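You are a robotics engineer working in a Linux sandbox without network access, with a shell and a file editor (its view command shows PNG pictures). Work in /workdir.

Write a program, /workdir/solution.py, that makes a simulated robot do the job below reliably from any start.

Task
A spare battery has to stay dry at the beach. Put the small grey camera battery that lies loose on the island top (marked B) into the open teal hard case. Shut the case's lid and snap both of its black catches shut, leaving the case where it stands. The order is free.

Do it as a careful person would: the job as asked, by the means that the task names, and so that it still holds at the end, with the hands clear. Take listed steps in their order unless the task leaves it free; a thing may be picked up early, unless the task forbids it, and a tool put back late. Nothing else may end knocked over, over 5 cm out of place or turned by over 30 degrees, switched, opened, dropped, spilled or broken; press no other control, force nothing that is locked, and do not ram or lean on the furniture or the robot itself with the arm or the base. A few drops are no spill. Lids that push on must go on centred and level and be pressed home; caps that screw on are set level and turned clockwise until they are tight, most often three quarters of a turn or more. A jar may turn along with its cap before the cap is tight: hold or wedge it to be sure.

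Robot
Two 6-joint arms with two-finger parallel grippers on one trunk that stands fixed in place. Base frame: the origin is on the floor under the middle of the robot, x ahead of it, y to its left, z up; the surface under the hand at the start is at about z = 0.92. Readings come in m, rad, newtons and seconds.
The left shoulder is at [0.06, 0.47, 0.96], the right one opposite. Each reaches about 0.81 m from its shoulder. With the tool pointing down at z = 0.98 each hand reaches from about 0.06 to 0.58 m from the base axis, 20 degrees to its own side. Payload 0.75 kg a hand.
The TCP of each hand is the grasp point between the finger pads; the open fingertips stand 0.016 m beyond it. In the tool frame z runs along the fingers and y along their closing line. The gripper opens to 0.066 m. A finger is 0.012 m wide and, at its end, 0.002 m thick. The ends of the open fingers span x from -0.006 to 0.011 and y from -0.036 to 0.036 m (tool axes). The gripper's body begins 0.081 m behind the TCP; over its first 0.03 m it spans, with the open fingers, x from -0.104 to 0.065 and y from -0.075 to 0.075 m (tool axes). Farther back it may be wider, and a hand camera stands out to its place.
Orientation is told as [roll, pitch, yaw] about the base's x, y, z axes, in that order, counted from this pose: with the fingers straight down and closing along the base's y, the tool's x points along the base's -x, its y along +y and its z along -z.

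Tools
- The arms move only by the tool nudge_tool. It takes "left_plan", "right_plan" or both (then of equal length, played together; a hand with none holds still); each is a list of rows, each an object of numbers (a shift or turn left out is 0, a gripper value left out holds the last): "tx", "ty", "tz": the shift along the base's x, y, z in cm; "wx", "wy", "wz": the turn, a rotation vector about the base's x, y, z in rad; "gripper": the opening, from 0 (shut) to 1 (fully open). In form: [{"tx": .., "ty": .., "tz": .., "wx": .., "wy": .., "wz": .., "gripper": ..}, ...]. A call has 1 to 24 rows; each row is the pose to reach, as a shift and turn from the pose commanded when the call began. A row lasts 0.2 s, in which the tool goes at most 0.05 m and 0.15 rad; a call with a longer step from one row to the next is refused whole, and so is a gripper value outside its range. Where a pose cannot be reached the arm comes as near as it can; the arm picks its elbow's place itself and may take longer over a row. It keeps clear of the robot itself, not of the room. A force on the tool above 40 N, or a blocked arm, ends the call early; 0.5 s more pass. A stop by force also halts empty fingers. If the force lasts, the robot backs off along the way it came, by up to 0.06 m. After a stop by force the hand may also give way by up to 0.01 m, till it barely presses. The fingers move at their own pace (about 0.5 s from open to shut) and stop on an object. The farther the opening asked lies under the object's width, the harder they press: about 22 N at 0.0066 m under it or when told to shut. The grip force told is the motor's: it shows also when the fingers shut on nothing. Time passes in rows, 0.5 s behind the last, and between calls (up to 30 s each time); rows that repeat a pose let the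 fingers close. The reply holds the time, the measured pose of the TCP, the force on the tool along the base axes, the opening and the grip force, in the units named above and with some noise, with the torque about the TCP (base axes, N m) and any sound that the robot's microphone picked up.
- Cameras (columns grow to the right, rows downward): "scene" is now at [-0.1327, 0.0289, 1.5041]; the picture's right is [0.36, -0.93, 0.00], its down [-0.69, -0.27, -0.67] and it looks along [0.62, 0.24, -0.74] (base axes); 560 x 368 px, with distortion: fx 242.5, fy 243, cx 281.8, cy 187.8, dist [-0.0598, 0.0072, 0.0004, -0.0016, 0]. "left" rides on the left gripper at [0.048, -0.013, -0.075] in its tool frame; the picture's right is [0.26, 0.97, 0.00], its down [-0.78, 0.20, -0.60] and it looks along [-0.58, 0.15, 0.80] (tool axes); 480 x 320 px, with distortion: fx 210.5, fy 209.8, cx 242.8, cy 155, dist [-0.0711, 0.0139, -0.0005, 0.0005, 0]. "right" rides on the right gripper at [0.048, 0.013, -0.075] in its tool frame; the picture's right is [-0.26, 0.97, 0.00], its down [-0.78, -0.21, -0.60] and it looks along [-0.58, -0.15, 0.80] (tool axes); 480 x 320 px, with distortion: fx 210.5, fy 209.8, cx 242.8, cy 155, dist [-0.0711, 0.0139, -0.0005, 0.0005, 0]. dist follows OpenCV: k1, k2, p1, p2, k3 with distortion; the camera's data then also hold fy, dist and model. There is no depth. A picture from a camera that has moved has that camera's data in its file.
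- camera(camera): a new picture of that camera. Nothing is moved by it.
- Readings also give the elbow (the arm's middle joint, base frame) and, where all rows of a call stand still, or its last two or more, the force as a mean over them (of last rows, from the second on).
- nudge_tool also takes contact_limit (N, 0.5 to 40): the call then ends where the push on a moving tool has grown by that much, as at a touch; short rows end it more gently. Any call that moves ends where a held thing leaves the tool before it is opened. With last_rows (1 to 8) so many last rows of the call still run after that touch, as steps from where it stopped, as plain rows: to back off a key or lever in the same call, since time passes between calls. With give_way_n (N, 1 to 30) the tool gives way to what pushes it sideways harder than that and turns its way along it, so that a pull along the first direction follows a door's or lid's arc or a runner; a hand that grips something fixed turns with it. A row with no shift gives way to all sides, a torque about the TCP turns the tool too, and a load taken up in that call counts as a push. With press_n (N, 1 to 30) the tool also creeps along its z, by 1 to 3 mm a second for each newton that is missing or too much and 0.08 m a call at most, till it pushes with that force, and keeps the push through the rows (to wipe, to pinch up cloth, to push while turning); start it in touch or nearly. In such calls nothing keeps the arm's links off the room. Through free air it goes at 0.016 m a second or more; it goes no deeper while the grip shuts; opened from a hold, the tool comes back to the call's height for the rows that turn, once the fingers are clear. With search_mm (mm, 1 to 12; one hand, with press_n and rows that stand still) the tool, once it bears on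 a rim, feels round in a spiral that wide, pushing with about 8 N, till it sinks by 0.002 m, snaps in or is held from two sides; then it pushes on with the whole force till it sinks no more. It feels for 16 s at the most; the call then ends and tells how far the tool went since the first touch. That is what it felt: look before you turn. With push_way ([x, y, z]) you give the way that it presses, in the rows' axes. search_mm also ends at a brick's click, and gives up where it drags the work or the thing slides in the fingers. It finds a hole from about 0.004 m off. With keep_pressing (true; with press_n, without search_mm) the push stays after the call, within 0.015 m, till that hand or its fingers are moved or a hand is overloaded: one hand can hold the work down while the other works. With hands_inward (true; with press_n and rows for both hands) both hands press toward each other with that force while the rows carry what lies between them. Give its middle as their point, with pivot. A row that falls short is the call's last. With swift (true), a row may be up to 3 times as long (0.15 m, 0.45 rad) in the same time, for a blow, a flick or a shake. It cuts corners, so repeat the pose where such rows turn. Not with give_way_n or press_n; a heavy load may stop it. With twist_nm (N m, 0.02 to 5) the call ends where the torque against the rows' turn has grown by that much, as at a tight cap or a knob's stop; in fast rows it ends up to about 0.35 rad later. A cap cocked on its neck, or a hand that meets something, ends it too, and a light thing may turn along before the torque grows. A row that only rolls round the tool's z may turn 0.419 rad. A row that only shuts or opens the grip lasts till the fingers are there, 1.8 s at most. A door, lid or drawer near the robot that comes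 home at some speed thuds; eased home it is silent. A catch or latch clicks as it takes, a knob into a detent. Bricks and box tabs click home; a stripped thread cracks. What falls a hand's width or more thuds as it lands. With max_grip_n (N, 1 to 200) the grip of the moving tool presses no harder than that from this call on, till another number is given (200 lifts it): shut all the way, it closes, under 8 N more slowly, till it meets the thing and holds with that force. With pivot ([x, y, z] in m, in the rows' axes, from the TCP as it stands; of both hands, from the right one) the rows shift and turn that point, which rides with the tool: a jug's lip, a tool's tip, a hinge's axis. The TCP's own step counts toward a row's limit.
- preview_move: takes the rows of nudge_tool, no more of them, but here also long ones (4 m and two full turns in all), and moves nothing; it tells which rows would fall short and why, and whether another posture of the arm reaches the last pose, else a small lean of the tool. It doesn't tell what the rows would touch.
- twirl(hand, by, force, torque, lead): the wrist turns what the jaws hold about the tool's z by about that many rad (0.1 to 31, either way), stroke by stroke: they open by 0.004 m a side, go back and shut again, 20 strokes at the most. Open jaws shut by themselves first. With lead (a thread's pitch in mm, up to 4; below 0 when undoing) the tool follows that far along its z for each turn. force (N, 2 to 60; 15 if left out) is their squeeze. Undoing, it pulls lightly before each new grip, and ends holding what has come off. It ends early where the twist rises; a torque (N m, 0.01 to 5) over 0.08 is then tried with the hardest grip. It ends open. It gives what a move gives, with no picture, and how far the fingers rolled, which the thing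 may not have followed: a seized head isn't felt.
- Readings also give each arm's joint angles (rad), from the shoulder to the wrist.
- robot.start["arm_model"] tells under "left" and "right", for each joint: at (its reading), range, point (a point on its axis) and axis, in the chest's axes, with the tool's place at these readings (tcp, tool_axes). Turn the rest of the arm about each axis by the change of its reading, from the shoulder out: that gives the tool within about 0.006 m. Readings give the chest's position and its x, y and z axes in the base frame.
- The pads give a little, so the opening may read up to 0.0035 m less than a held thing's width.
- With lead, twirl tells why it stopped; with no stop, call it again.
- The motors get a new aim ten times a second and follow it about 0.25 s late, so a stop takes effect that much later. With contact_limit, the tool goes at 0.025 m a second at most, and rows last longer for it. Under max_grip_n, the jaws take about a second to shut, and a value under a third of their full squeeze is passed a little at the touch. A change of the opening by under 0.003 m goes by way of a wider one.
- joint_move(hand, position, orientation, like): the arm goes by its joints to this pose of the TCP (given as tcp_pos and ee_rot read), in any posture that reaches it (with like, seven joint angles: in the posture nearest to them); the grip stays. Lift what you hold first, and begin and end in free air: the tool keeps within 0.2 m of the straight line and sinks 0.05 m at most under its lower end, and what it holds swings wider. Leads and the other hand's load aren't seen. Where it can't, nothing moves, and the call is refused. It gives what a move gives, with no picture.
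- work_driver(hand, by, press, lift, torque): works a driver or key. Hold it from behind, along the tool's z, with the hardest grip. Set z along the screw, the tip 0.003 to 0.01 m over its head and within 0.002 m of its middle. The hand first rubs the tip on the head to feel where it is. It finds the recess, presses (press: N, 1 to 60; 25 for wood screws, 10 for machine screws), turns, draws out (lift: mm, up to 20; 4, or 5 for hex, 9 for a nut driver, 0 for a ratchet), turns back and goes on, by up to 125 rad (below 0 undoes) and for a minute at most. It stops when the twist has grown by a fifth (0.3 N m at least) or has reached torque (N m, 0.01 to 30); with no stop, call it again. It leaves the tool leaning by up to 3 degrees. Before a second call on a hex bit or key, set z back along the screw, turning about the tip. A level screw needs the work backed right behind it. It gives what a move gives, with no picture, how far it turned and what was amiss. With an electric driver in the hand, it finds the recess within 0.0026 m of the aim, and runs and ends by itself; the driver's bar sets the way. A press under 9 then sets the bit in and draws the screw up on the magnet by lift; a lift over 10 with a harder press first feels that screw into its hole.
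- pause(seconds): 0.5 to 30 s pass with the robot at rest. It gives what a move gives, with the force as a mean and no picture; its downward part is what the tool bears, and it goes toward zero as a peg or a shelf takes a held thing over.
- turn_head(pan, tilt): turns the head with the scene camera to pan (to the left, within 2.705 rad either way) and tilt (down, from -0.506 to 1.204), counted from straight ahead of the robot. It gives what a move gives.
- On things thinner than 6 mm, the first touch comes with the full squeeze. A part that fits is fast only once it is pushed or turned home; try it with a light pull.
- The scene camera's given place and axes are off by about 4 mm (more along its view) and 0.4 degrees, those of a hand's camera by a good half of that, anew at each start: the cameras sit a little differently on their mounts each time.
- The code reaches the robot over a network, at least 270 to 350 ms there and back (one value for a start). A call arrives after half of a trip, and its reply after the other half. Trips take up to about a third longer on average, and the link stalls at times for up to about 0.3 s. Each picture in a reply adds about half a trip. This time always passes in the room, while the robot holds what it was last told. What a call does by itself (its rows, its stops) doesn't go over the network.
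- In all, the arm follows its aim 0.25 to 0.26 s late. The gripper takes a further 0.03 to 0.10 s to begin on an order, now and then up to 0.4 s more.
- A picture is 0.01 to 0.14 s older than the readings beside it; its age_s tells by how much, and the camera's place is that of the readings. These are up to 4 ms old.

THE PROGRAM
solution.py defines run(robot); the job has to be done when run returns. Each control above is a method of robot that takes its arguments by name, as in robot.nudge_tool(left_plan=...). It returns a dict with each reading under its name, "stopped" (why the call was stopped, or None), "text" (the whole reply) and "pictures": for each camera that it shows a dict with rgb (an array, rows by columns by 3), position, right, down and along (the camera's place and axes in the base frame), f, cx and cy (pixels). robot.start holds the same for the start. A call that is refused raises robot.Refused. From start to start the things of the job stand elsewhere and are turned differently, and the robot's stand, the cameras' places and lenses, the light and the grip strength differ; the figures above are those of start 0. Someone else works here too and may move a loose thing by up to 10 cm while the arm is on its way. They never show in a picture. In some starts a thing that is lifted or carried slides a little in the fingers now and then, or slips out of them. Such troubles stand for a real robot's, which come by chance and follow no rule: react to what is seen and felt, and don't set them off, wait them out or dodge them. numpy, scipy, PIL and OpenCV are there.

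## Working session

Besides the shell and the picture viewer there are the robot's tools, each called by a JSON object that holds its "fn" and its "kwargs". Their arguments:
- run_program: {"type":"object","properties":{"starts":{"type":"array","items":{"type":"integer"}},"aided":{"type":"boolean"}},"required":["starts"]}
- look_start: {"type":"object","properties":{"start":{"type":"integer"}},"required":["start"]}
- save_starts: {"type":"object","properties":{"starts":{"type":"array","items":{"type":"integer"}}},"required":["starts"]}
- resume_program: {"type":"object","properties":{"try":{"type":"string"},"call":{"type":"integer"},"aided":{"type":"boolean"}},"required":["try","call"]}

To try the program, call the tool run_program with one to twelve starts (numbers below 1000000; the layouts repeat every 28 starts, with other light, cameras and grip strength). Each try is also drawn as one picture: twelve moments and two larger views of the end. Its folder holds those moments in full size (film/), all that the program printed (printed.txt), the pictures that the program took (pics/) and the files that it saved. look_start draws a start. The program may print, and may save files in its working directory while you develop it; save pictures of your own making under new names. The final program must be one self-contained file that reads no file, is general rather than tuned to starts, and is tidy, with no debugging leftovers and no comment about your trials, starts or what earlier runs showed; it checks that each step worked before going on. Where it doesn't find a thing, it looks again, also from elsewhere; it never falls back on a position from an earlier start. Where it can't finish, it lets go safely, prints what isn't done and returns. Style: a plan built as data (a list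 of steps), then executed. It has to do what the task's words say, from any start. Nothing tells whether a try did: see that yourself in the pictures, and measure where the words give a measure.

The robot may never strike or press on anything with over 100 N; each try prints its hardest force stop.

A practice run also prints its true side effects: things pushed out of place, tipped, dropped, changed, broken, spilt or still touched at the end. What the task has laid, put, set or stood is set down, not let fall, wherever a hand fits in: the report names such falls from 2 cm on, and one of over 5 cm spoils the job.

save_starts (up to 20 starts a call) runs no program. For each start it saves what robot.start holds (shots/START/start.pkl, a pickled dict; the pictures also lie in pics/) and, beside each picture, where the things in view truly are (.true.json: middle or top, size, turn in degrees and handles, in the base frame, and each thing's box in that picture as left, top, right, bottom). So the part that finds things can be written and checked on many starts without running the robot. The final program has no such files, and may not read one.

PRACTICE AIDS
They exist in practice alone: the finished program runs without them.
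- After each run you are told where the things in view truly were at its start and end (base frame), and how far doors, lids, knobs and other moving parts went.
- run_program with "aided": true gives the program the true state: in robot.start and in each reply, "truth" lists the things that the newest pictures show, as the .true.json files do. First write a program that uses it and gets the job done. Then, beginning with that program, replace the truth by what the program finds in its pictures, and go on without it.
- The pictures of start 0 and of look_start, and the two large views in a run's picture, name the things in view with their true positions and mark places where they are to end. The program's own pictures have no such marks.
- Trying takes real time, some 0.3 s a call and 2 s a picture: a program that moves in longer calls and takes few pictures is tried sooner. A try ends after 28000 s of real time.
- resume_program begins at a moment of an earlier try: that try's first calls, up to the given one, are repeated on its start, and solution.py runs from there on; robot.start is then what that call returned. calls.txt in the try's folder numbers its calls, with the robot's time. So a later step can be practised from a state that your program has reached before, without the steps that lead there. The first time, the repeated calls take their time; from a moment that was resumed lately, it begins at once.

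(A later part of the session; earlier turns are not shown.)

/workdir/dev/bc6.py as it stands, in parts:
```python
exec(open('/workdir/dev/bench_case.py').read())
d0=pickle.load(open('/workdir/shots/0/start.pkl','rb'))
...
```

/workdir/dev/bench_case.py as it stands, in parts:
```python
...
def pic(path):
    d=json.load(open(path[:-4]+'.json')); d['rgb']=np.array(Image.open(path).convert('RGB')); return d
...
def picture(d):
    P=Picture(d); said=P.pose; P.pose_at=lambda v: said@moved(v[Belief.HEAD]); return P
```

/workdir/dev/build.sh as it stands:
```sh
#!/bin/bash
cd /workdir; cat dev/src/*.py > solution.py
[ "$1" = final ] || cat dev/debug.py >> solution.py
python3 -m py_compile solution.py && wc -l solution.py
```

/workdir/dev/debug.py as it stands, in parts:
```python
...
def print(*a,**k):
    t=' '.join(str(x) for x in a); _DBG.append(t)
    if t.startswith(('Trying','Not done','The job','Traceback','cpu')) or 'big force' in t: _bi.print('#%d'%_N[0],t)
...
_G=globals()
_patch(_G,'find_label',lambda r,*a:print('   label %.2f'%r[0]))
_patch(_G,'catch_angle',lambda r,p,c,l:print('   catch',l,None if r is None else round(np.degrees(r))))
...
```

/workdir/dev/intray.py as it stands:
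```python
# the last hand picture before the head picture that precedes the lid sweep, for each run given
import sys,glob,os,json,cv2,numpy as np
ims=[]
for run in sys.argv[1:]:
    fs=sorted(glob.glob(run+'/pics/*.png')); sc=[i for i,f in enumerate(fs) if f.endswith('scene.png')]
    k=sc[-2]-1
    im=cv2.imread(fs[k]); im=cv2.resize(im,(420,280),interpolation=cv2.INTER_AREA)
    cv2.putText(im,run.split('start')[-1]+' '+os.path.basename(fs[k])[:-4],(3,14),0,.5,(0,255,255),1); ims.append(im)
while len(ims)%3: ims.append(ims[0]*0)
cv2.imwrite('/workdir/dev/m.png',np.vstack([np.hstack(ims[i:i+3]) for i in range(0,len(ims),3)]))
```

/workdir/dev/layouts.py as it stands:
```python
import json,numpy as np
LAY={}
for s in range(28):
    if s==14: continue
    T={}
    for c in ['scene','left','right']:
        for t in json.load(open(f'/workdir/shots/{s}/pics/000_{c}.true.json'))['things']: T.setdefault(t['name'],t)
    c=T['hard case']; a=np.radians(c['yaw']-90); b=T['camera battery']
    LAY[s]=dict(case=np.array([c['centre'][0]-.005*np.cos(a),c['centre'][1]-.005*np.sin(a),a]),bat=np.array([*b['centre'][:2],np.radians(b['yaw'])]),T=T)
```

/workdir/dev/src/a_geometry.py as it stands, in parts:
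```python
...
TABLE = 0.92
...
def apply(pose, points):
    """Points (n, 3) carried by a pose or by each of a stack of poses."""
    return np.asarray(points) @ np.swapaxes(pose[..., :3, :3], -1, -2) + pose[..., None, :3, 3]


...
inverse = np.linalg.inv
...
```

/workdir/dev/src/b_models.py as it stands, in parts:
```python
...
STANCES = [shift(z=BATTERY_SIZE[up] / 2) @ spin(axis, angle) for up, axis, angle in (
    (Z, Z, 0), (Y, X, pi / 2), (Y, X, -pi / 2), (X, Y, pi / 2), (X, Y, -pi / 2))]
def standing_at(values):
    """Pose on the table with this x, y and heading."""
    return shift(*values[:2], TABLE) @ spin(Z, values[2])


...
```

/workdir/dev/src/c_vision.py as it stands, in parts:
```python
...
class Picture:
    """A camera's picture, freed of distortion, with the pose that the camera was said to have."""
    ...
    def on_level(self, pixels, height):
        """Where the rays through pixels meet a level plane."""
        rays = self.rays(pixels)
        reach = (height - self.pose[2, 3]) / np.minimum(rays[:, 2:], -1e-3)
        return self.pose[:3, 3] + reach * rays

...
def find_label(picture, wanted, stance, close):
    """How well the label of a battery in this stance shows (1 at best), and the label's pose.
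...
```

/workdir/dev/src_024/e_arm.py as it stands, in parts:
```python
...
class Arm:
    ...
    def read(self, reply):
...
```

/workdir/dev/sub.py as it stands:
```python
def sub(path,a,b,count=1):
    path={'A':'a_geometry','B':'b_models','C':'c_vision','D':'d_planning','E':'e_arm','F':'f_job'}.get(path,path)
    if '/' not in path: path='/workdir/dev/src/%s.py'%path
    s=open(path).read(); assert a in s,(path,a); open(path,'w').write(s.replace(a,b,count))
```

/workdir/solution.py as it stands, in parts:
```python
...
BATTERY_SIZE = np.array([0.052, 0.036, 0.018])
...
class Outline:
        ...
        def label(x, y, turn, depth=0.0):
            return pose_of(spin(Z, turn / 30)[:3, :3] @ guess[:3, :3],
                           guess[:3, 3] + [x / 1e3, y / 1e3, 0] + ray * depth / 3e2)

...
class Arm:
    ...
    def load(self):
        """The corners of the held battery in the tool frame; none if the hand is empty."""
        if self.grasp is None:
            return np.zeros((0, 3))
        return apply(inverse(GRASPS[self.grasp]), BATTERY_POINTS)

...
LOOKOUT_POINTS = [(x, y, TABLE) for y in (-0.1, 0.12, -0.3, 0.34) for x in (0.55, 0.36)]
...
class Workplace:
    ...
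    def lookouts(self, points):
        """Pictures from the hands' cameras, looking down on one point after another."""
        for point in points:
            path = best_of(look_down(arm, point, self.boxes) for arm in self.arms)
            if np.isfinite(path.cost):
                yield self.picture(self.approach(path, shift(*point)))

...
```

View /workdir/dev/m16802.png

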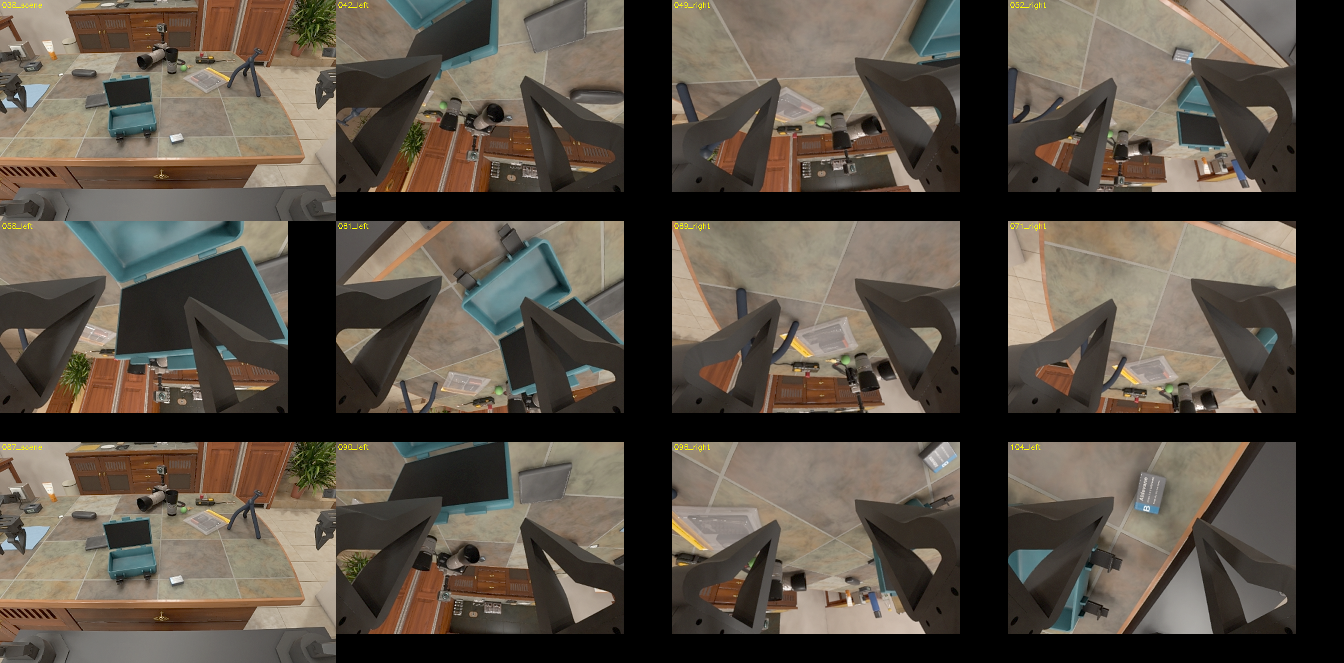

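```bash
cd /workdir && export OMP_NUM_THREADS=1 && python3 - <<'E'
import glob,os,re
for r in sorted(glob.glob('runs/0[234]*_start*')):
    if int(r[5:8])<23: continue
    fs=[os.path.basename(f) for f in sorted(glob.glob(r+'/pics/*.png'))][5:]
    seq=''.join('S' if 'scene' in f else 'h' for f in fs)
    g=[len(x) for x in seq.split('S')[1:]]
    if g[:-1] not in ([2,4,1],[4,1]) or g[-1]!=12: print(r[5:],g,end='; ')
E
echo; sed -n 1,25p dev/bench_case.py | cut -c1-200; cat runs/040_start16802/pics/038_scene.json | tr -d ' \n' | cut -c1-500
```

```text
023_start2800 [4, 1, 6, 0, 0, 0, 0, 0]; 023_start2803 [4, 1, 15]; 023_start2805 [2, 4, 4, 1, 12]; 023_start2812 [4, 1, 15]; 023_start2817 [4, 1, 21]; 024_start8400 [2, 3, 4, 1, 12]; 025_start11205 [2, 4, 4, 1, 12]; 025_start11206 [2, 4, 1, 15]; 026_start11205 [4, 4, 1, 12]; 027_start11205 [4, 4, 1, 12]; 028_start11210 [4, 1, 15]; 028_start11216 [0, 0, 0, 2, 0, 0, 0, 0]; 033_start11216 [4, 4, 1, 9]; 033_start3 [5, 1, 12]; 034_start11216 [2, 4, 1, 15]; 035_start11222 [2, 7, 1, 12]; 035_start11223 [2, 7, 1, 12]; 036_start14005 [4, 4, 1, 12]; 036_start14006 [2, 2, 4, 1, 12]; 037_start14006 [2, 2, 4, 1, 12]; 038_start14010 [4, 1, 15]; 040_start16802 [2, 9, 6, 1, 12]; 040_start16803 [4, 1, 15]; 040_start16805 [4, 4, 1, 12]; 040_start16806 [2, 4, 1, 15]; 
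exec(open('/workdir/dev/replay.py').read()); exec(open('/workdir/dev/layouts.py').read())
import json,os; from PIL import Image
def pic(path):
    d=json.load(open(path[:-4]+'.json')); d['rgb']=np.array(Image.open(path).convert('RGB')); return d
def dataset():
    D=[]; seen=set()
    for r in sorted(glob.glob('/workdir/runs/*_start*'))[::-1]:
        s=int(r.split('start')[-1]); fs=sorted(glob.glob(r+'/pics/*scene.png'))
        if s in seen or len(fs)<2 or int(os.path.basename(r)[:3])<14 or int(os.path.basename(fs[1])[:3])>13: continue
        seen.add(s); D.append((s,'run',pic(fs[1])))
    for r in sorted(glob.glob('/workdir/shots/*')):
        D.append((int(os.path.basename(r)),'shot',pickle.load(open(r+'/start.pkl','rb'))['pictures']['scene']))
    return D
def spoil(d,rng):
    im=d['rgb'].astype(np.float32)*rng.uniform(.7,1.2)*(1+rng.uniform(-.05,.05,3))
    im=cv2.GaussianBlur(im,(0,0),rng.uniform(.1,.8))+rng.normal(size=im.shape)*rng.uniform(0,3)
    return {**d,'rgb':im.clip(0,255).astype(np.uint8)}
wrap=lambda a:(a+pi)%(2*pi)-pi
def picture(d):
    P=Picture(d); said=P.pose; P.pose_at=lambda v: said@moved(v[Belief.HEAD]); return P
{"position":[-0.1232,-0.0001,1.511],"right":[-0.0016,-1.0,0.0],"down":[-0.6822,0.0011,-0.7311],"along":[0.7311,-0.0012,-0.6822],"f":301.6,"cx":281.8,"cy":187.8,"fy":302.1,"dist":[-0.0598,0.0072,0.0004,-0.0016,0],"model":"radial","age_s":0.032}
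```

```bash
cd /workdir && export OMP_NUM_THREADS=1 && cat > dev/gl.py <<'E'
exec(open('/workdir/dev/bench_case.py').read().split('def dataset')[0])
def peaks(picture,image,least,wanted):
    image=ndimage.gaussian_filter(image,1.0)
    f=(image==ndimage.maximum_filter(image,7))&picture.clear&(image>ndimage.uniform_filter(image,31)+least)
    return [p for p in np.argwhere(f)[np.argsort(-image[f])][:,::-1] if wanted(picture.on_level(p,TABLE+.018)[0])]
ims=[]
for r,k in (('035_start11222',1),('035_start11223',1),('036_start14005',0),('040_start16805',0),('040_start16802',1),('025_start11205',0)):
    f=sorted(glob.glob('/workdir/runs/%s/pics/*scene.png'%r))[1+k]; P=Picture(pic(f)); L=LAY[int(r.split('start')[1])%28]
    inv=inverse(standing_at(L['case']))
    def wanted(p):
        x,y,_=apply(inv,[p])[0]; return .15<p[0]<.78 and abs(p[1])<.5 and not(abs(x)<.06 and abs(y)<.095)
    sc,lab=find_label(P,wanted,STANCES[0],False); W=P.rgb.min(-1); g=peaks(P,W,50,wanted)
    print(r,'label %.2f'%sc,None if lab is None else lab[:2,3].round(2),'start place',L['bat'][:2].round(2),'glints',[(P.on_level(p,TABLE+.018)[0,:2].round(2).tolist(),int(W[p[1],p[0]])) for p in g[:3]])
    im=P.rgb.clip(0,255).astype(np.uint8)[90:290,150:420,::-1].copy(); cv2.putText(im,r[9:],(3,12),0,.45,(0,255,255),1); ims.append(im)
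cv2.imwrite('/workdir/dev/m.png',np.vstack([np.hstack(ims[:3]),np.hstack(ims[3:])]))
E
python3 dev/gl.py
```

```text
035_start11222 label 0.68 [ 0.3 -0. ] start place [ 0.5 -0. ] glints [([0.37, -0.02], 248), ([0.3, 0.03], 255), ([0.35, -0.02], 239)]
035_start11223 label 0.65 [ 0.3 -0. ] start place [ 0.4 -0.1] glints [([0.3, -0.01], 253), ([0.24, -0.01], 203), ([0.24, -0.02], 205)]
036_start14005 label 0.65 [0.8 0.2] start place [ 0.6 -0. ] glints [([0.24, -0.0], 208), ([0.24, 0.01], 208), ([0.24, -0.02], 219)]
040_start16805 label 0.67 [0.8 0.2] start place [ 0.6 -0. ] glints [([0.24, -0.01], 195), ([0.24, -0.02], 203), ([0.25, 0.03], 173)]
040_start16802 label 0.68 [ 0.3 -0. ] start place [ 0.5 -0.1] glints [([0.34, -0.01], 226), ([0.25, -0.02], 185), ([0.25, -0.0], 186)]
025_start11205 label 0.66 [0.8 0.2] start place [ 0.6 -0. ] glints [([0.25, -0.0], 181), ([0.25, 0.01], 183), ([0.25, -0.02], 187)]
```

View /workdir/dev/m.png

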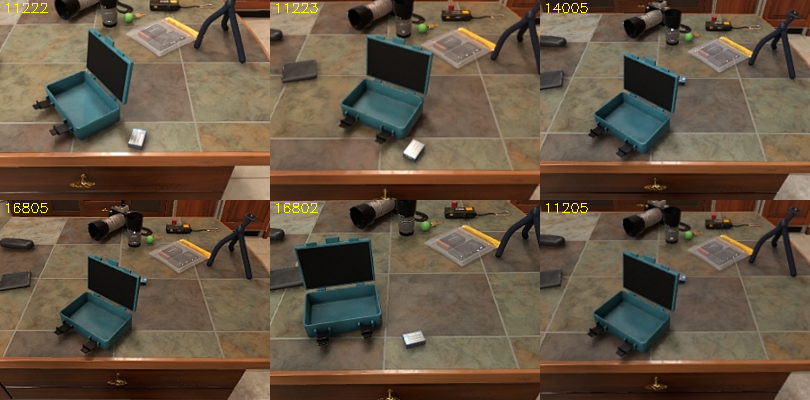

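```bash
cd /workdir && export OMP_NUM_THREADS=1 && python3 - <<'E'
import sys; sys.path.insert(0,'dev')
from sub import sub
sub('C','''def find_label(picture, wanted, stance, close):''','''def peaks(picture, image, least):
    """Pixels, strongest first, at which an image stands out from its surroundings."""
    image = ndimage.gaussian_filter(image, 1.0)
    found = ((image == ndimage.maximum_filter(image, 7)) & picture.clear
             & (image > ndimage.uniform_filter(image, 31) + least))
    return np.argwhere(found)[np.argsort(-image[found])][:, ::-1]


def glints(picture):
    """Places on the table, brightest first, where glare may hide the battery's label."""
    spots = picture.on_level(peaks(picture, picture.rgb.min(axis=-1), 50), TABLE + BATTERY_SIZE[Z])
    return [(x, y, TABLE) for x, y, _ in spots if 0.27 < x < 0.6 and abs(y) < 0.35]


def find_label(picture, wanted, stance, close):''')
sub('C','''    blue = ndimage.gaussian_filter(picture.blue, 1.0)
    peaks = ((blue == ndimage.maximum_filter(blue, 7)) & picture.clear
             & (blue > ndimage.uniform_filter(blue, 31) + 0.02))
    pixels = [pixel for pixel in np.argwhere(peaks)[np.argsort(-blue[peaks])][:, ::-1]
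''','''    pixels = [pixel for pixel in peaks(picture, picture.blue, 0.02)
''')
sub('F','''        self.battery_stowed = False
''','''        self.battery_stowed = False
        self.last_put = []  # the place on the table where the battery was last set down, if any
''')
sub('F','''        for picture in self.lookouts([tray] * self.battery_astray + [hidden] + LOOKOUT_POINTS):
''','''        first = [tray] if self.battery_astray else self.last_put
        for picture in self.lookouts([*first, hidden, *glints(self.overview)[:1], *LOOKOUT_POINTS]):
''')
sub('F','''    arm.grasp, place.battery_astray = None, to_tray
''','''    arm.grasp, place.battery_astray = None, to_tray
    place.last_put = [] if to_tray else [(*down[:2, 3], TABLE)]
''')
E
dev/build.sh final && diff dev/final_038.py solution.py | grep -c '^[<>]'; grep -cE '_DBG|BIAS|truth' solution.py; awk 'length>100' solution.py | wc -l; cp solution.py dev/final_041.py
python3 - <<'E'
import sys,glob,json,numpy as np
sys.path.insert(0,'/workdir'); import solution as S
from PIL import Image
def pic(p):
    d=json.load(open(p[:-4]+'.json')); d['rgb']=np.array(Image.open(p).convert('RGB')); return d
for r,k in (('035_start11222',1),('035_start11223',1),('036_start14005',0),('040_start16802',1)):
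    d=pic(sorted(glob.glob('/workdir/runs/%s/pics/*scene.png'%r))[1+k]); print(r,np.round(S.glints(S.Picture(d))[:1],2))
d['rgb'][:]=90; print('blank',S.glints(S.Picture(d)))
E
```

```text
1549 solution.py
24
0
0
035_start11222 [[ 0.37 -0.02  0.92]]
035_start11223 [[ 0.3  -0.01  0.92]]
036_start14005 [[ 0.6  -0.04  0.92]]
040_start16802 [[ 0.34 -0.01  0.92]]
blank []
```

{"fn": "run_program", "kwargs": {"starts": [16802,11222,11223]}}

```text
start 16802: the program ran to its end; ended at 287 s after 153 calls; force stops 0; side effects: none; picture: runs/041_start16802/film.png
truly, at the start (base frame, m): camera battery middle [0.496, -0.09, 0.929], turned -138.0 degrees; hard case middle [0.433, 0.17, 0.945], turned -79.0 degrees; hard case lid middle [0.524, 0.188, 1.037], turned to 100.4 degrees (shut 0.0, open 120.0); left case catch middle [0.336, 0.207, 0.948], turned to 80.0 degrees (shut 0.0, open 80.0); right case catch middle [0.357, 0.099, 0.948], turned to 80.0 degrees (shut 0.0, open 80.0); tripod leg middle [0.64, -0.457, 0.95], turned to -0.0 degrees (shut -60.0, open 60.0); tripod leg middle [0.672, -0.442, 0.996], turned to -0.0 degrees (shut -60.0, open 60.0); tripod leg middle [0.705, -0.426, 1.042], turned to -0.0 degrees (shut -60.0, open 60.0); tripod head middle [0.722, -0.434, 1.132], turned to 12.0 degrees (shut -45.0, open 45.0); flexible tripod middle [0.73, -0.422, 1.096], turned -90.0 degrees
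truly, at the end (base frame, m): hard case middle [0.433, 0.168, 0.945], turned -79.0 degrees; hard case lid middle [0.436, 0.168, 0.977], turned to -0.0 degrees (shut 0.0, open 120.0); left case catch middle [0.353, 0.208, 0.969], turned to 0.0 degrees (shut 0.0, open 80.0); right case catch middle [0.374, 0.1, 0.969], turned to 0.0 degrees (shut 0.0, open 80.0); wallet middle [0.6, 0.383, 0.929], turned -76.0 degrees; tripod leg middle [0.64, -0.457, 0.95], turned to -0.0 degrees (shut -60.0, open 60.0); tripod leg middle [0.672, -0.442, 0.996], turned to -0.0 degrees (shut -60.0, open 60.0)
truly, parts that move: hard case lid turns from 0 (shut) to 120 (open) degrees: 100.4 at the start, -0 to 100.5 on the way, -0 at the end; left case catch turns from 0 (shut) to 80 (open) degrees: 80 at the start, 0 to 80 on the way, 0 at the end; right case catch turns from 0 (shut) to 80 (open) degrees: 80 at the start, 0 to 80 on the way, 0 at the end; tripod leg turns from -60 (shut) to 60 (open) degrees: -0 at the start, -0 to -0 on the way, -0 at the end; tripod leg turns from -60 (shut) to 60 (open) degrees: -0 at the start, -0 to -0 on the way, -0 at the end; tripod leg turns from -60 (shut) to 60 (open) degrees: -0 at the start, -0 to -0 on the way, -0 at the end; tripod head turns from -45 (shut) to 45 (open) degrees: 12 at the start, 12 to 12 on the way, 12 at the end; tripod leg turns from -60 (shut) to 60 (open) degrees: 0 at the start, 0 to 0 on the way, 0 at the end
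The job is done.

start 11222: the program ran to its end; ended at 281 s after 156 calls; force stops 0; side effects: none; picture: runs/041_start11222/film.png
truly, at the start (base frame, m): camera battery middle [0.448, -0.04, 0.929], turned -120.0 degrees; hard case middle [0.457, 0.146, 0.945], turned -144.0 degrees; hard case lid middle [0.511, 0.071, 1.037], turned to 100.4 degrees (shut 0.0, open 120.0); left case catch middle [0.451, 0.249, 0.948], turned to 80.0 degrees (shut 0.0, open 80.0); right case catch middle [0.361, 0.185, 0.948], turned to 80.0 degrees (shut 0.0, open 80.0)
truly, at the end (base frame, m): hard case middle [0.456, 0.145, 0.945], turned -145.0 degrees; hard case lid middle [0.458, 0.142, 0.977], turned to -0.0 degrees (shut 0.0, open 120.0); left case catch middle [0.46, 0.234, 0.969], turned to 0.0 degrees (shut 0.0, open 80.0); right case catch middle [0.371, 0.17, 0.969], turned to 0.0 degrees (shut 0.0, open 80.0)
truly, parts that move: hard case lid turns from 0 (shut) to 120 (open) degrees: 100.4 at the start, -0 to 101 on the way, -0 at the end; left case catch turns from 0 (shut) to 80 (open) degrees: 80 at the start, 0 to 80 on the way, 0 at the end; right case catch turns from 0 (shut) to 80 (open) degrees: 80 at the start, 0 to 80 on the way, 0 at the end; tripod leg turns from -60 (shut) to 60 (open) degrees: 0 at the start, 0 to 0 on the way, 0 at the end; tripod leg turns from -60 (shut) to 60 (open) degrees: -0 at the start, -0 to -0 on the way, -0 at the end; tripod leg turns from -60 (shut) to 60 (open) degrees: -0 at the start, -0 to -0 on the way, -0 at the end; tripod leg turns from -60 (shut) to 60 (open) degrees: -0 at the start, -0 to -0 on the way, -0 at the end; island top drawer slides from 0 (shut)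 to 380 (open) mm: 0 at the start, 0 to 0 on the way, 0 at the end
The job is done.

start 11223: the program ran to its end; ended at 297 s after 156 calls; force stops 0; side effects: none; picture: runs/041_start11223/film.png
truly, at the start (base frame, m): camera battery middle [0.432, -0.141, 0.929], turned 28.0 degrees; hard case middle [0.446, 0.055, 0.945], turned -118.0 degrees; hard case lid middle [0.528, 0.012, 1.037], turned to 100.4 degrees (shut 0.0, open 120.0); left case catch middle [0.393, 0.145, 0.948], turned to 80.0 degrees (shut 0.0, open 80.0); right case catch middle [0.342, 0.047, 0.948], turned to 80.0 degrees (shut 0.0, open 80.0); tripod leg middle [0.64, -0.457, 0.95], turned to -0.0 degrees (shut -60.0, open 60.0); tripod leg middle [0.672, -0.442, 0.996], turned to -0.0 degrees (shut -60.0, open 60.0); tripod leg middle [0.705, -0.426, 1.042], turned to -0.0 degrees (shut -60.0, open 60.0); tripod head middle [0.722, -0.434, 1.132], turned to 12.0 degrees (shut -45.0, open 45.0); wallet middle [0.639, 0.34, 0.929], turned -76.0 degrees; flexible tripod middle [0.73, -0.422, 1.096], turned -90.0 degrees
truly, at the end (base frame, m): hard case middle [0.445, 0.052, 0.945], turned -117.0 degrees; hard case lid middle [0.449, 0.05, 0.977], turned to -0.0 degrees (shut 0.0, open 120.0); left case catch middle [0.408, 0.133, 0.969], turned to 0.0 degrees (shut 0.0, open 80.0); right case catch middle [0.358, 0.035, 0.969], turned to 0.0 degrees (shut 0.0, open 80.0); tripod leg middle [0.64, -0.457, 0.95], turned to -0.0 degrees (shut -60.0, open 60.0); tripod leg middle [0.672, -0.442, 0.996], turned to -0.0 degrees (shut -60.0, open 60.0)
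truly, parts that move: hard case lid turns from 0 (shut) to 120 (open) degrees: 100.4 at the start, -0 to 100.4 on the way, -0 at the end; left case catch turns from 0 (shut) to 80 (open) degrees: 80 at the start, 0 to 80 on the way, 0 at the end; right case catch turns from 0 (shut) to 80 (open) degrees: 80 at the start, 0 to 80 on the way, 0 at the end; tripod leg turns from -60 (shut) to 60 (open) degrees: -0 at the start, -0 to -0 on the way, -0 at the end; tripod leg turns from -60 (shut) to 60 (open) degrees: -0 at the start, -0 to -0 on the way, -0 at the end; tripod leg turns from -60 (shut) to 60 (open) degrees: -0 at the start, -0 to -0 on the way, -0 at the end; tripod head turns from -45 (shut) to 45 (open) degrees: 12 at the start, 12 to 12 on the way, 12 at the end; tripod leg turns from -60 (shut) to 60 (open) degrees: 0 at the start, 0 to 0 on the way, 0 at the end
The job is done.
```

```bash
cd /workdir && cat > dev/seq.py <<'E'
# hand pictures between head pictures: usual are [2,4,1,12] (handover) or [4,1,12]
import glob,os,sys
for r in sys.argv[1:]:
    fs=[os.path.basename(f) for f in sorted(glob.glob(r+'/pics/*.png'))][5:]
    print(r.split('start')[-1],[len(x) for x in ''.join('S' if 'scene' in f else 'h' for f in fs).split('S')[1:]],end='; ')
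E
python3 dev/seq.py runs/041_start*
```

```text
11222 [2, 5, 1, 12]; 11223 [2, 5, 1, 12]; 16802 [2, 5, 1, 12]; 
```

{"fn": "run_program", "kwargs": {"starts": [16809,16810,16811,16812,16813,16815,16816,16817,16818]}}

```text
start 16809: the program ran to its end; ended at 207 s after 122 calls; force stops 0; side effects: none; picture: runs/042_start16809/film.png
truly, at the start (base frame, m): camera battery middle [0.621, -0.312, 0.929], turned 14.0 degrees; hard case middle [0.457, 0.016, 0.945], turned 4.0 degrees; hard case lid middle [0.451, 0.109, 1.037], turned to 100.4 degrees (shut 0.0, open 120.0); left case catch middle [0.409, -0.076, 0.948], turned to 80.0 degrees (shut 0.0, open 80.0); right case catch middle [0.519, -0.068, 0.948], turned to 80.0 degrees (shut 0.0, open 80.0)
truly, at the end (base frame, m): hard case middle [0.457, 0.015, 0.945], turned 4.0 degrees; hard case lid middle [0.457, 0.019, 0.977], turned to -0.0 degrees (shut 0.0, open 120.0); left case catch middle [0.408, -0.059, 0.969], turned to 0.0 degrees (shut 0.0, open 80.0); right case catch middle [0.518, -0.051, 0.969], turned to 0.1 degrees (shut 0.0, open 80.0)
truly, parts that move: hard case lid turns from 0 (shut) to 120 (open) degrees: 100.4 at the start, -0 to 100.4 on the way, -0 at the end; left case catch turns from 0 (shut) to 80 (open) degrees: 80 at the start, 0 to 80 on the way, 0 at the end; right case catch turns from 0 (shut) to 80 (open) degrees: 80 at the start, 0.1 to 80 on the way, 0.1 at the end; tripod leg turns from -60 (shut) to 60 (open) degrees: 0 at the start, 0 to 0 on the way, 0 at the end; tripod leg turns from -60 (shut) to 60 (open) degrees: -0 at the start, -0 to -0 on the way, -0 at the end; island top drawer slides from 0 (shut)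 to 380 (open) mm: 0 at the start, 0 to 0 on the way, 0 at the end; tripod leg turns from -60 (shut) to 60 (open) degrees: -0 at the start, -0 to -0 on the way, -0 at the end; tripod leg turns from -60 (shut) to 60 (open) degrees: -0 at the start, -0 to -0 on the way, -0 at the end
The job is done.

start 16810: the program ran to its end; ended at 259 s after 149 calls; force stops 0; side effects: none; picture: runs/042_start16810/film.png
truly, at the start (base frame, m): camera battery middle [0.518, -0.318, 0.929], turned 66.0 degrees; hard case middle [0.504, -0.08, 0.945], turned -63.0 degrees; hard case lid middle [0.586, -0.039, 1.037], turned to 100.4 degrees (shut 0.0, open 120.0); left case catch middle [0.4, -0.071, 0.948], turned to 80.0 degrees (shut 0.0, open 80.0); right case catch middle [0.45, -0.169, 0.948], turned to 80.0 degrees (shut 0.0, open 80.0); wallet middle [0.53, 0.19, 0.929], turned -76.0 degrees
truly, at the end (base frame, m): hard case middle [0.507, -0.075, 0.945], turned -64.0 degrees; hard case lid middle [0.511, -0.073, 0.977], turned to -0.0 degrees (shut 0.0, open 120.0); left case catch middle [0.42, -0.056, 0.969], turned to 0.0 degrees (shut 0.0, open 80.0); right case catch middle [0.468, -0.155, 0.969], turned to 0.0 degrees (shut 0.0, open 80.0)
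truly, parts that move: hard case lid turns from 0 (shut) to 120 (open) degrees: 100.4 at the start, -0 to 100.4 on the way, -0 at the end; left case catch turns from 0 (shut) to 80 (open) degrees: 80 at the start, 0 to 80 on the way, 0 at the end; right case catch turns from 0 (shut) to 80 (open) degrees: 80 at the start, 0 to 80 on the way, 0 at the end; tripod leg turns from -60 (shut) to 60 (open) degrees: 0 at the start, 0 to 0 on the way, 0 at the end; tripod leg turns from -60 (shut) to 60 (open) degrees: -0 at the start, -0 to -0 on the way, -0 at the end; tripod leg turns from -60 (shut) to 60 (open) degrees: -0 at the start, -0 to -0 on the way, -0 at the end; tripod leg turns from -60 (shut) to 60 (open) degrees: -0 at the start, -0 to -0 on the way, -0 at the end; tripod leg turns from -60 (shut) to 60 (open) degrees: -0 at the start, -0 to -0 on the way, -0 at the end
The job is done.

start 16811: the program ran to its end; ended at 276 s after 152 calls; force stops 0; side effects: none; picture: runs/042_start16811/film.png
truly, at the start (base frame, m): camera battery middle [0.525, -0.139, 0.929], turned 144.0 degrees; hard case middle [0.422, 0.129, 0.945], turned 151.0 degrees; hard case lid middle [0.377, 0.048, 1.037], turned to 100.4 degrees (shut 0.0, open 120.0); left case catch middle [0.513, 0.179, 0.948], turned to 80.0 degrees (shut 0.0, open 80.0); right case catch middle [0.417, 0.233, 0.948], turned to 80.0 degrees (shut 0.0, open 80.0)
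truly, at the end (base frame, m): hard case middle [0.42, 0.125, 0.945], turned 150.0 degrees; hard case lid middle [0.418, 0.122, 0.977], turned to -0.0 degrees (shut 0.0, open 120.0); left case catch middle [0.503, 0.158, 0.969], turned to 0.1 degrees (shut 0.0, open 80.0); right case catch middle [0.408, 0.213, 0.969], turned to 0.0 degrees (shut 0.0, open 80.0); wallet middle [0.6, 0.395, 0.929], turned -76.0 degrees
truly, parts that move: hard case lid turns from 0 (shut) to 120 (open) degrees: 100.4 at the start, -0 to 100.8 on the way, -0 at the end; left case catch turns from 0 (shut) to 80 (open) degrees: 80 at the start, 0.1 to 80 on the way, 0.1 at the end; right case catch turns from 0 (shut) to 80 (open) degrees: 80 at the start, 0 to 80 on the way, 0 at the end; tripod leg turns from -60 (shut) to 60 (open) degrees: -0 at the start, -0 to -0 on the way, -0 at the end; tripod leg turns from -60 (shut) to 60 (open) degrees: -0 at the start, -0 to -0 on the way, -0 at the end; tripod leg turns from -60 (shut) to 60 (open) degrees: -0 at the start, -0 to -0 on the way, -0 at the end; tripod leg turns from -60 (shut) to 60 (open) degrees: -0 at the start, -0 to -0 on the way, -0 at the end; tripod leg turns from -60 (shut) to 60 (open) degrees: -0 at the start, -0 to -0 on the way, -0 at the end
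The job is done.

start 16812: the program ran to its end; ended at 239 s after 131 calls; force stops 0; side effects: none; picture: runs/042_start16812/film.png
truly, at the start (base frame, m): camera battery middle [0.565, -0.343, 0.929], turned 72.0 degrees; hard case middle [0.42, -0.053, 0.945], turned 114.0 degrees; hard case lid middle [0.335, -0.09, 1.037], turned to 100.4 degrees (shut 0.0, open 120.0); left case catch middle [0.522, -0.068, 0.948], turned to 80.0 degrees (shut 0.0, open 80.0); right case catch middle [0.478, 0.033, 0.948], turned to 80.0 degrees (shut 0.0, open 80.0); tripod leg middle [0.69, -0.407, 0.95], turned to -0.0 degrees (shut -60.0, open 60.0)
truly, at the end (base frame, m): hard case middle [0.422, -0.053, 0.945], turned 113.0 degrees; hard case lid middle [0.418, -0.055, 0.977], turned to -0.0 degrees (shut 0.0, open 120.0); left case catch middle [0.508, -0.077, 0.969], turned to 0.0 degrees (shut 0.0, open 80.0); right case catch middle [0.465, 0.025, 0.969], turned to 0.0 degrees (shut 0.0, open 80.0)
truly, parts that move: hard case lid turns from 0 (shut) to 120 (open) degrees: 100.4 at the start, -0 to 100.4 on the way, -0 at the end; left case catch turns from 0 (shut) to 80 (open) degrees: 80 at the start, 0 to 80 on the way, 0 at the end; right case catch turns from 0 (shut) to 80 (open) degrees: 80 at the start, 0 to 80 on the way, 0 at the end; tripod leg turns from -60 (shut) to 60 (open) degrees: -0 at the start, -0 to -0 on the way, 0 at the end; tripod leg turns from -60 (shut) to 60 (open) degrees: -0 at the start, -0 to -0 on the way, -0 at the end; tripod leg turns from -60 (shut) to 60 (open) degrees: -0 at the start, -0 to -0 on the way, -0 at the end; tripod leg turns from -60 (shut) to 60 (open) degrees: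 -0 at the start, -0 to -0 on the way, -0 at the end; tripod leg turns from -60 (shut) to 60 (open) degrees: -0 at the start, -0 to -0 on the way, -0 at the end
The job is done.

start 16813: the program ran to its end; ended at 282 s after 152 calls; force stops 0; side effects: none; picture: runs/042_start16813/film.png
truly, at the start (base frame, m): camera battery middle [0.555, -0.078, 0.929], turned -115.0 degrees; hard case middle [0.502, 0.122, 0.945], turned -74.0 degrees; hard case lid middle [0.591, 0.147, 1.037], turned to 100.4 degrees (shut 0.0, open 120.0); left case catch middle [0.403, 0.151, 0.948], turned to 80.0 degrees (shut 0.0, open 80.0); right case catch middle [0.433, 0.045, 0.948], turned to 80.0 degrees (shut 0.0, open 80.0); wallet middle [0.583, 0.44, 0.929], turned -76.0 degrees
truly, at the end (base frame, m): hard case middle [0.502, 0.121, 0.945], turned -74.0 degrees; hard case lid middle [0.506, 0.122, 0.977], turned to -0.0 degrees (shut 0.0, open 120.0); left case catch middle [0.419, 0.155, 0.969], turned to 0.0 degrees (shut 0.0, open 80.0); right case catch middle [0.449, 0.049, 0.969], turned to 0.1 degrees (shut 0.0, open 80.0); wallet middle [0.583, 0.44, 0.929], turned -76.0 degrees
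truly, parts that move: hard case lid turns from 0 (shut) to 120 (open) degrees: 100.4 at the start, -0 to 100.4 on the way, -0 at the end; left case catch turns from 0 (shut) to 80 (open) degrees: 80 at the start, 0 to 80 on the way, 0 at the end; right case catch turns from 0 (shut) to 80 (open) degrees: 80 at the start, 0.1 to 80 on the way, 0.1 at the end; tripod leg turns from -60 (shut) to 60 (open) degrees: -0 at the start, -0 to -0 on the way, -0 at the end; tripod leg turns from -60 (shut) to 60 (open) degrees: 0 at the start, 0 to 0 on the way, 0 at the end; tripod leg turns from -60 (shut) to 60 (open) degrees: -0 at the start, -0 to -0 on the way, -0 at the end; tripod leg turns from -60 (shut) to 60 (open) degrees: -0 at the start, -0 to -0 on the way, -0 at the end; tripod leg turns from -60 (shut) to 60 (open) degrees: -0 at the start, -0 to -0 on the way, -0 at the end
The job is done.

start 16815: the program ran to its end; ended at 264 s after 148 calls; force stops 0; side effects: none; picture: runs/042_start16815/film.png
truly, at the start (base frame, m): camera battery middle [0.52, -0.23, 0.929], turned 145.0 degrees; hard case middle [0.587, 0.166, 0.945], turned -140.0 degrees; hard case lid middle [0.646, 0.095, 1.037], turned to 100.4 degrees (shut 0.0, open 120.0); left case catch middle [0.572, 0.268, 0.948], turned to 80.0 degrees (shut 0.0, open 80.0); right case catch middle [0.488, 0.198, 0.948], turned to 80.0 degrees (shut 0.0, open 80.0); tripod leg middle [0.69, -0.407, 0.95], turned to -0.0 degrees (shut -60.0, open 60.0)
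truly, at the end (base frame, m): hard case middle [0.587, 0.166, 0.945], turned -140.0 degrees; hard case lid middle [0.589, 0.163, 0.977], turned to -0.0 degrees (shut 0.0, open 120.0); left case catch middle [0.584, 0.255, 0.969], turned to 0.0 degrees (shut 0.0, open 80.0); right case catch middle [0.5, 0.185, 0.969], turned to 0.0 degrees (shut 0.0, open 80.0)
truly, parts that move: hard case lid turns from 0 (shut) to 120 (open) degrees: 100.4 at the start, -0 to 100.4 on the way, -0 at the end; left case catch turns from 0 (shut) to 80 (open) degrees: 80 at the start, 0 to 80 on the way, 0 at the end; right case catch turns from 0 (shut) to 80 (open) degrees: 80 at the start, 0 to 80 on the way, 0 at the end; tripod leg turns from -60 (shut) to 60 (open) degrees: -0 at the start, -0 to -0 on the way, 0 at the end; tripod leg turns from -60 (shut) to 60 (open) degrees: -0 at the start, -0 to -0 on the way, -0 at the end; tripod leg turns from -60 (shut) to 60 (open) degrees: -0 at the start, -0 to -0 on the way, -0 at the end; tripod leg turns from -60 (shut) to 60 (open) degrees: 0 at the start, 0 to 0 on the way, 0 at the end; tripod leg turns from -60 (shut) to 60 (open) degrees: -0 at the start, -0 to -0 on the way, -0 at the end
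The job is done.

start 16816: the program ran to its end; ended at 275 s after 149 calls; force stops 0; side effects: none; picture: runs/042_start16816/film.png
truly, at the start (base frame, m): camera battery middle [0.504, -0.106, 0.929], turned 108.0 degrees; hard case middle [0.511, 0.274, 0.945], turned -33.0 degrees; hard case lid middle [0.562, 0.352, 1.037], turned to 100.4 degrees (shut 0.0, open 120.0); left case catch middle [0.417, 0.23, 0.948], turned to 80.0 degrees (shut 0.0, open 80.0); right case catch middle [0.509, 0.17, 0.948], turned to 80.0 degrees (shut 0.0, open 80.0)
truly, at the end (base frame, m): hard case middle [0.518, 0.272, 0.945], turned -34.0 degrees; hard case lid middle [0.52, 0.275, 0.977], turned to -0.0 degrees (shut 0.0, open 120.0); left case catch middle [0.433, 0.245, 0.969], turned to 0.0 degrees (shut 0.0, open 80.0); right case catch middle [0.524, 0.183, 0.969], turned to 0.0 degrees (shut 0.0, open 80.0)
truly, parts that move: hard case lid turns from 0 (shut) to 120 (open) degrees: 100.4 at the start, -0 to 100.8 on the way, -0 at the end; left case catch turns from 0 (shut) to 80 (open) degrees: 80 at the start, 0 to 80 on the way, 0 at the end; right case catch turns from 0 (shut) to 80 (open) degrees: 80 at the start, 0 to 80 on the way, 0 at the end; tripod leg turns from -60 (shut) to 60 (open) degrees: 0 at the start, 0 to 0 on the way, 0 at the end; tripod leg turns from -60 (shut) to 60 (open) degrees: -0 at the start, -0 to -0 on the way, -0 at the end; tripod leg turns from -60 (shut) to 60 (open) degrees: -0 at the start, -0 to -0 on the way, -0 at the end; tripod leg turns from -60 (shut) to 60 (open) degrees: -0 at the start, -0 to -0 on the way, -0 at the end; tripod leg turns from -60 (shut) to 60 (open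) degrees: -0 at the start, -0 to -0 on the way, -0 at the end
The job is done.

start 16817: the program ran to its end; ended at 237 s after 126 calls; force stops 0; side effects: none; picture: runs/042_start16817/film.png
truly, at the start (base frame, m): camera battery middle [0.495, -0.086, 0.929], turned -44.0 degrees; hard case middle [0.533, 0.221, 0.945], turned -1.0 degrees; hard case lid middle [0.534, 0.314, 1.037], turned to 100.4 degrees (shut 0.0, open 120.0); left case catch middle [0.477, 0.134, 0.948], turned to 80.0 degrees (shut 0.0, open 80.0); right case catch middle [0.587, 0.133, 0.948], turned to 80.0 degrees (shut 0.0, open 80.0)
truly, at the end (base frame, m): hard case middle [0.536, 0.217, 0.945], turned 0.0 degrees; hard case lid middle [0.536, 0.221, 0.977], turned to -0.0 degrees (shut 0.0, open 120.0); left case catch middle [0.482, 0.147, 0.969], turned to 0.0 degrees (shut 0.0, open 80.0); right case catch middle [0.592, 0.147, 0.969], turned to 0.0 degrees (shut 0.0, open 80.0); wallet middle [0.543, 0.49, 0.929], turned -76.0 degrees
truly, parts that move: hard case lid turns from 0 (shut) to 120 (open) degrees: 100.4 at the start, -0 to 100.4 on the way, -0 at the end; left case catch turns from 0 (shut) to 80 (open) degrees: 80 at the start, 0 to 80 on the way, 0 at the end; right case catch turns from 0 (shut) to 80 (open) degrees: 80 at the start, 0 to 80 on the way, 0 at the end; tripod leg turns from -60 (shut) to 60 (open) degrees: 0 at the start, 0 to 0 on the way, 0 at the end; island top drawer slides from 0 (shut) to 380 (open) mm: 0 at the start, 0 to 0 on the way, 0 at the end; tripod leg turns from -60 (shut) to 60 (open) degrees: -0 at the start, -0 to -0 on the way, -0 at the end; tripod leg turns from -60 (shut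) to 60 (open) degrees: -0 at the start, -0 to -0 on the way, -0 at the end; tripod leg turns from -60 (shut) to 60 (open) degrees: -0 at the start, -0 to -0 on the way, -0 at the end
The job is done.

start 16818: the program ran to its end; ended at 210 s after 123 calls; force stops 0; side effects: none; picture: runs/042_start16818/film.png
truly, at the start (base frame, m): camera battery middle [0.483, -0.208, 0.929], turned -140.0 degrees; hard case middle [0.413, 0.065, 0.945], turned -69.0 degrees; hard case lid middle [0.5, 0.099, 1.037], turned to 100.4 degrees (shut 0.0, open 120.0); left case catch middle [0.312, 0.084, 0.948], turned to 80.0 degrees (shut 0.0, open 80.0); right case catch middle [0.352, -0.018, 0.948], turned to 80.0 degrees (shut 0.0, open 80.0); wallet middle [0.6, 0.4, 0.929], turned -76.0 degrees; tripod leg middle [0.64, -0.357, 0.95], turned to -0.0 degrees (shut -60.0, open 60.0); tripod leg middle [0.672, -0.342, 0.996], turned to -0.0 degrees (shut -60.0, open 60.0); tripod head middle [0.722, -0.334, 1.132], turned to 12.0 degrees (shut -45.0, open 45.0); tripod leg middle [0.705, -0.326, 1.042], turned to -0.0 degrees (shut -60.0, open 60.0)
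truly, at the end (base frame, m): hard case middle [0.413, 0.065, 0.945], turned -69.0 degrees; hard case lid middle [0.417, 0.066, 0.977], turned to -0.0 degrees (shut 0.0, open 120.0); left case catch middle [0.328, 0.09, 0.969], turned to 0.0 degrees (shut 0.0, open 80.0); right case catch middle [0.368, -0.012, 0.969], turned to 0.0 degrees (shut 0.0, open 80.0); wallet middle [0.6, 0.4, 0.929], turned -76.0 degrees
truly, parts that move: hard case lid turns from 0 (shut) to 120 (open) degrees: 100.4 at the start, -0 to 100.4 on the way, -0 at the end; left case catch turns from 0 (shut) to 80 (open) degrees: 80 at the start, 0 to 80 on the way, 0 at the end; right case catch turns from 0 (shut) to 80 (open) degrees: 80 at the start, 0 to 80 on the way, 0 at the end; tripod leg turns from -60 (shut) to 60 (open) degrees: -0 at the start, -0 to -0 on the way, -0 at the end; tripod leg turns from -60 (shut) to 60 (open) degrees: -0 at the start, -0 to -0 on the way, -0 at the end; tripod head turns from -45 (shut) to 45 (open) degrees: 12 at the start, 12 to 12 on the way, 12 at the end; tripod leg turns from -60 (shut) to 60 (open) degrees: -0 at the start, -0 to -0 on the way, -0 at the end; tripod leg turns from -60 (shut) to 60 (open) degrees: 0 at the start, 0 to 0 on the way, 0 at the end
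The job is done.
```

```bash
cd /workdir && python3 dev/seq.py runs/042_start*; python3 dev/intray.py runs/041_start* runs/042_start* && python3 -c "
import cv2; im=cv2.imread('dev/m.png'); cv2.imwrite('dev/m042.png',cv2.resize(im,None,fx=.6,fy=.6,interpolation=cv2.INTER_AREA))"
```

```text
16809 [4, 1, 12]; 16810 [4, 1, 15]; 16811 [2, 4, 1, 12]; 16812 [4, 1, 12]; 16813 [2, 4, 1, 12]; 16815 [2, 4, 1, 12]; 16816 [2, 4, 1, 12]; 16817 [4, 1, 12]; 16818 [4, 1, 12]; 
```

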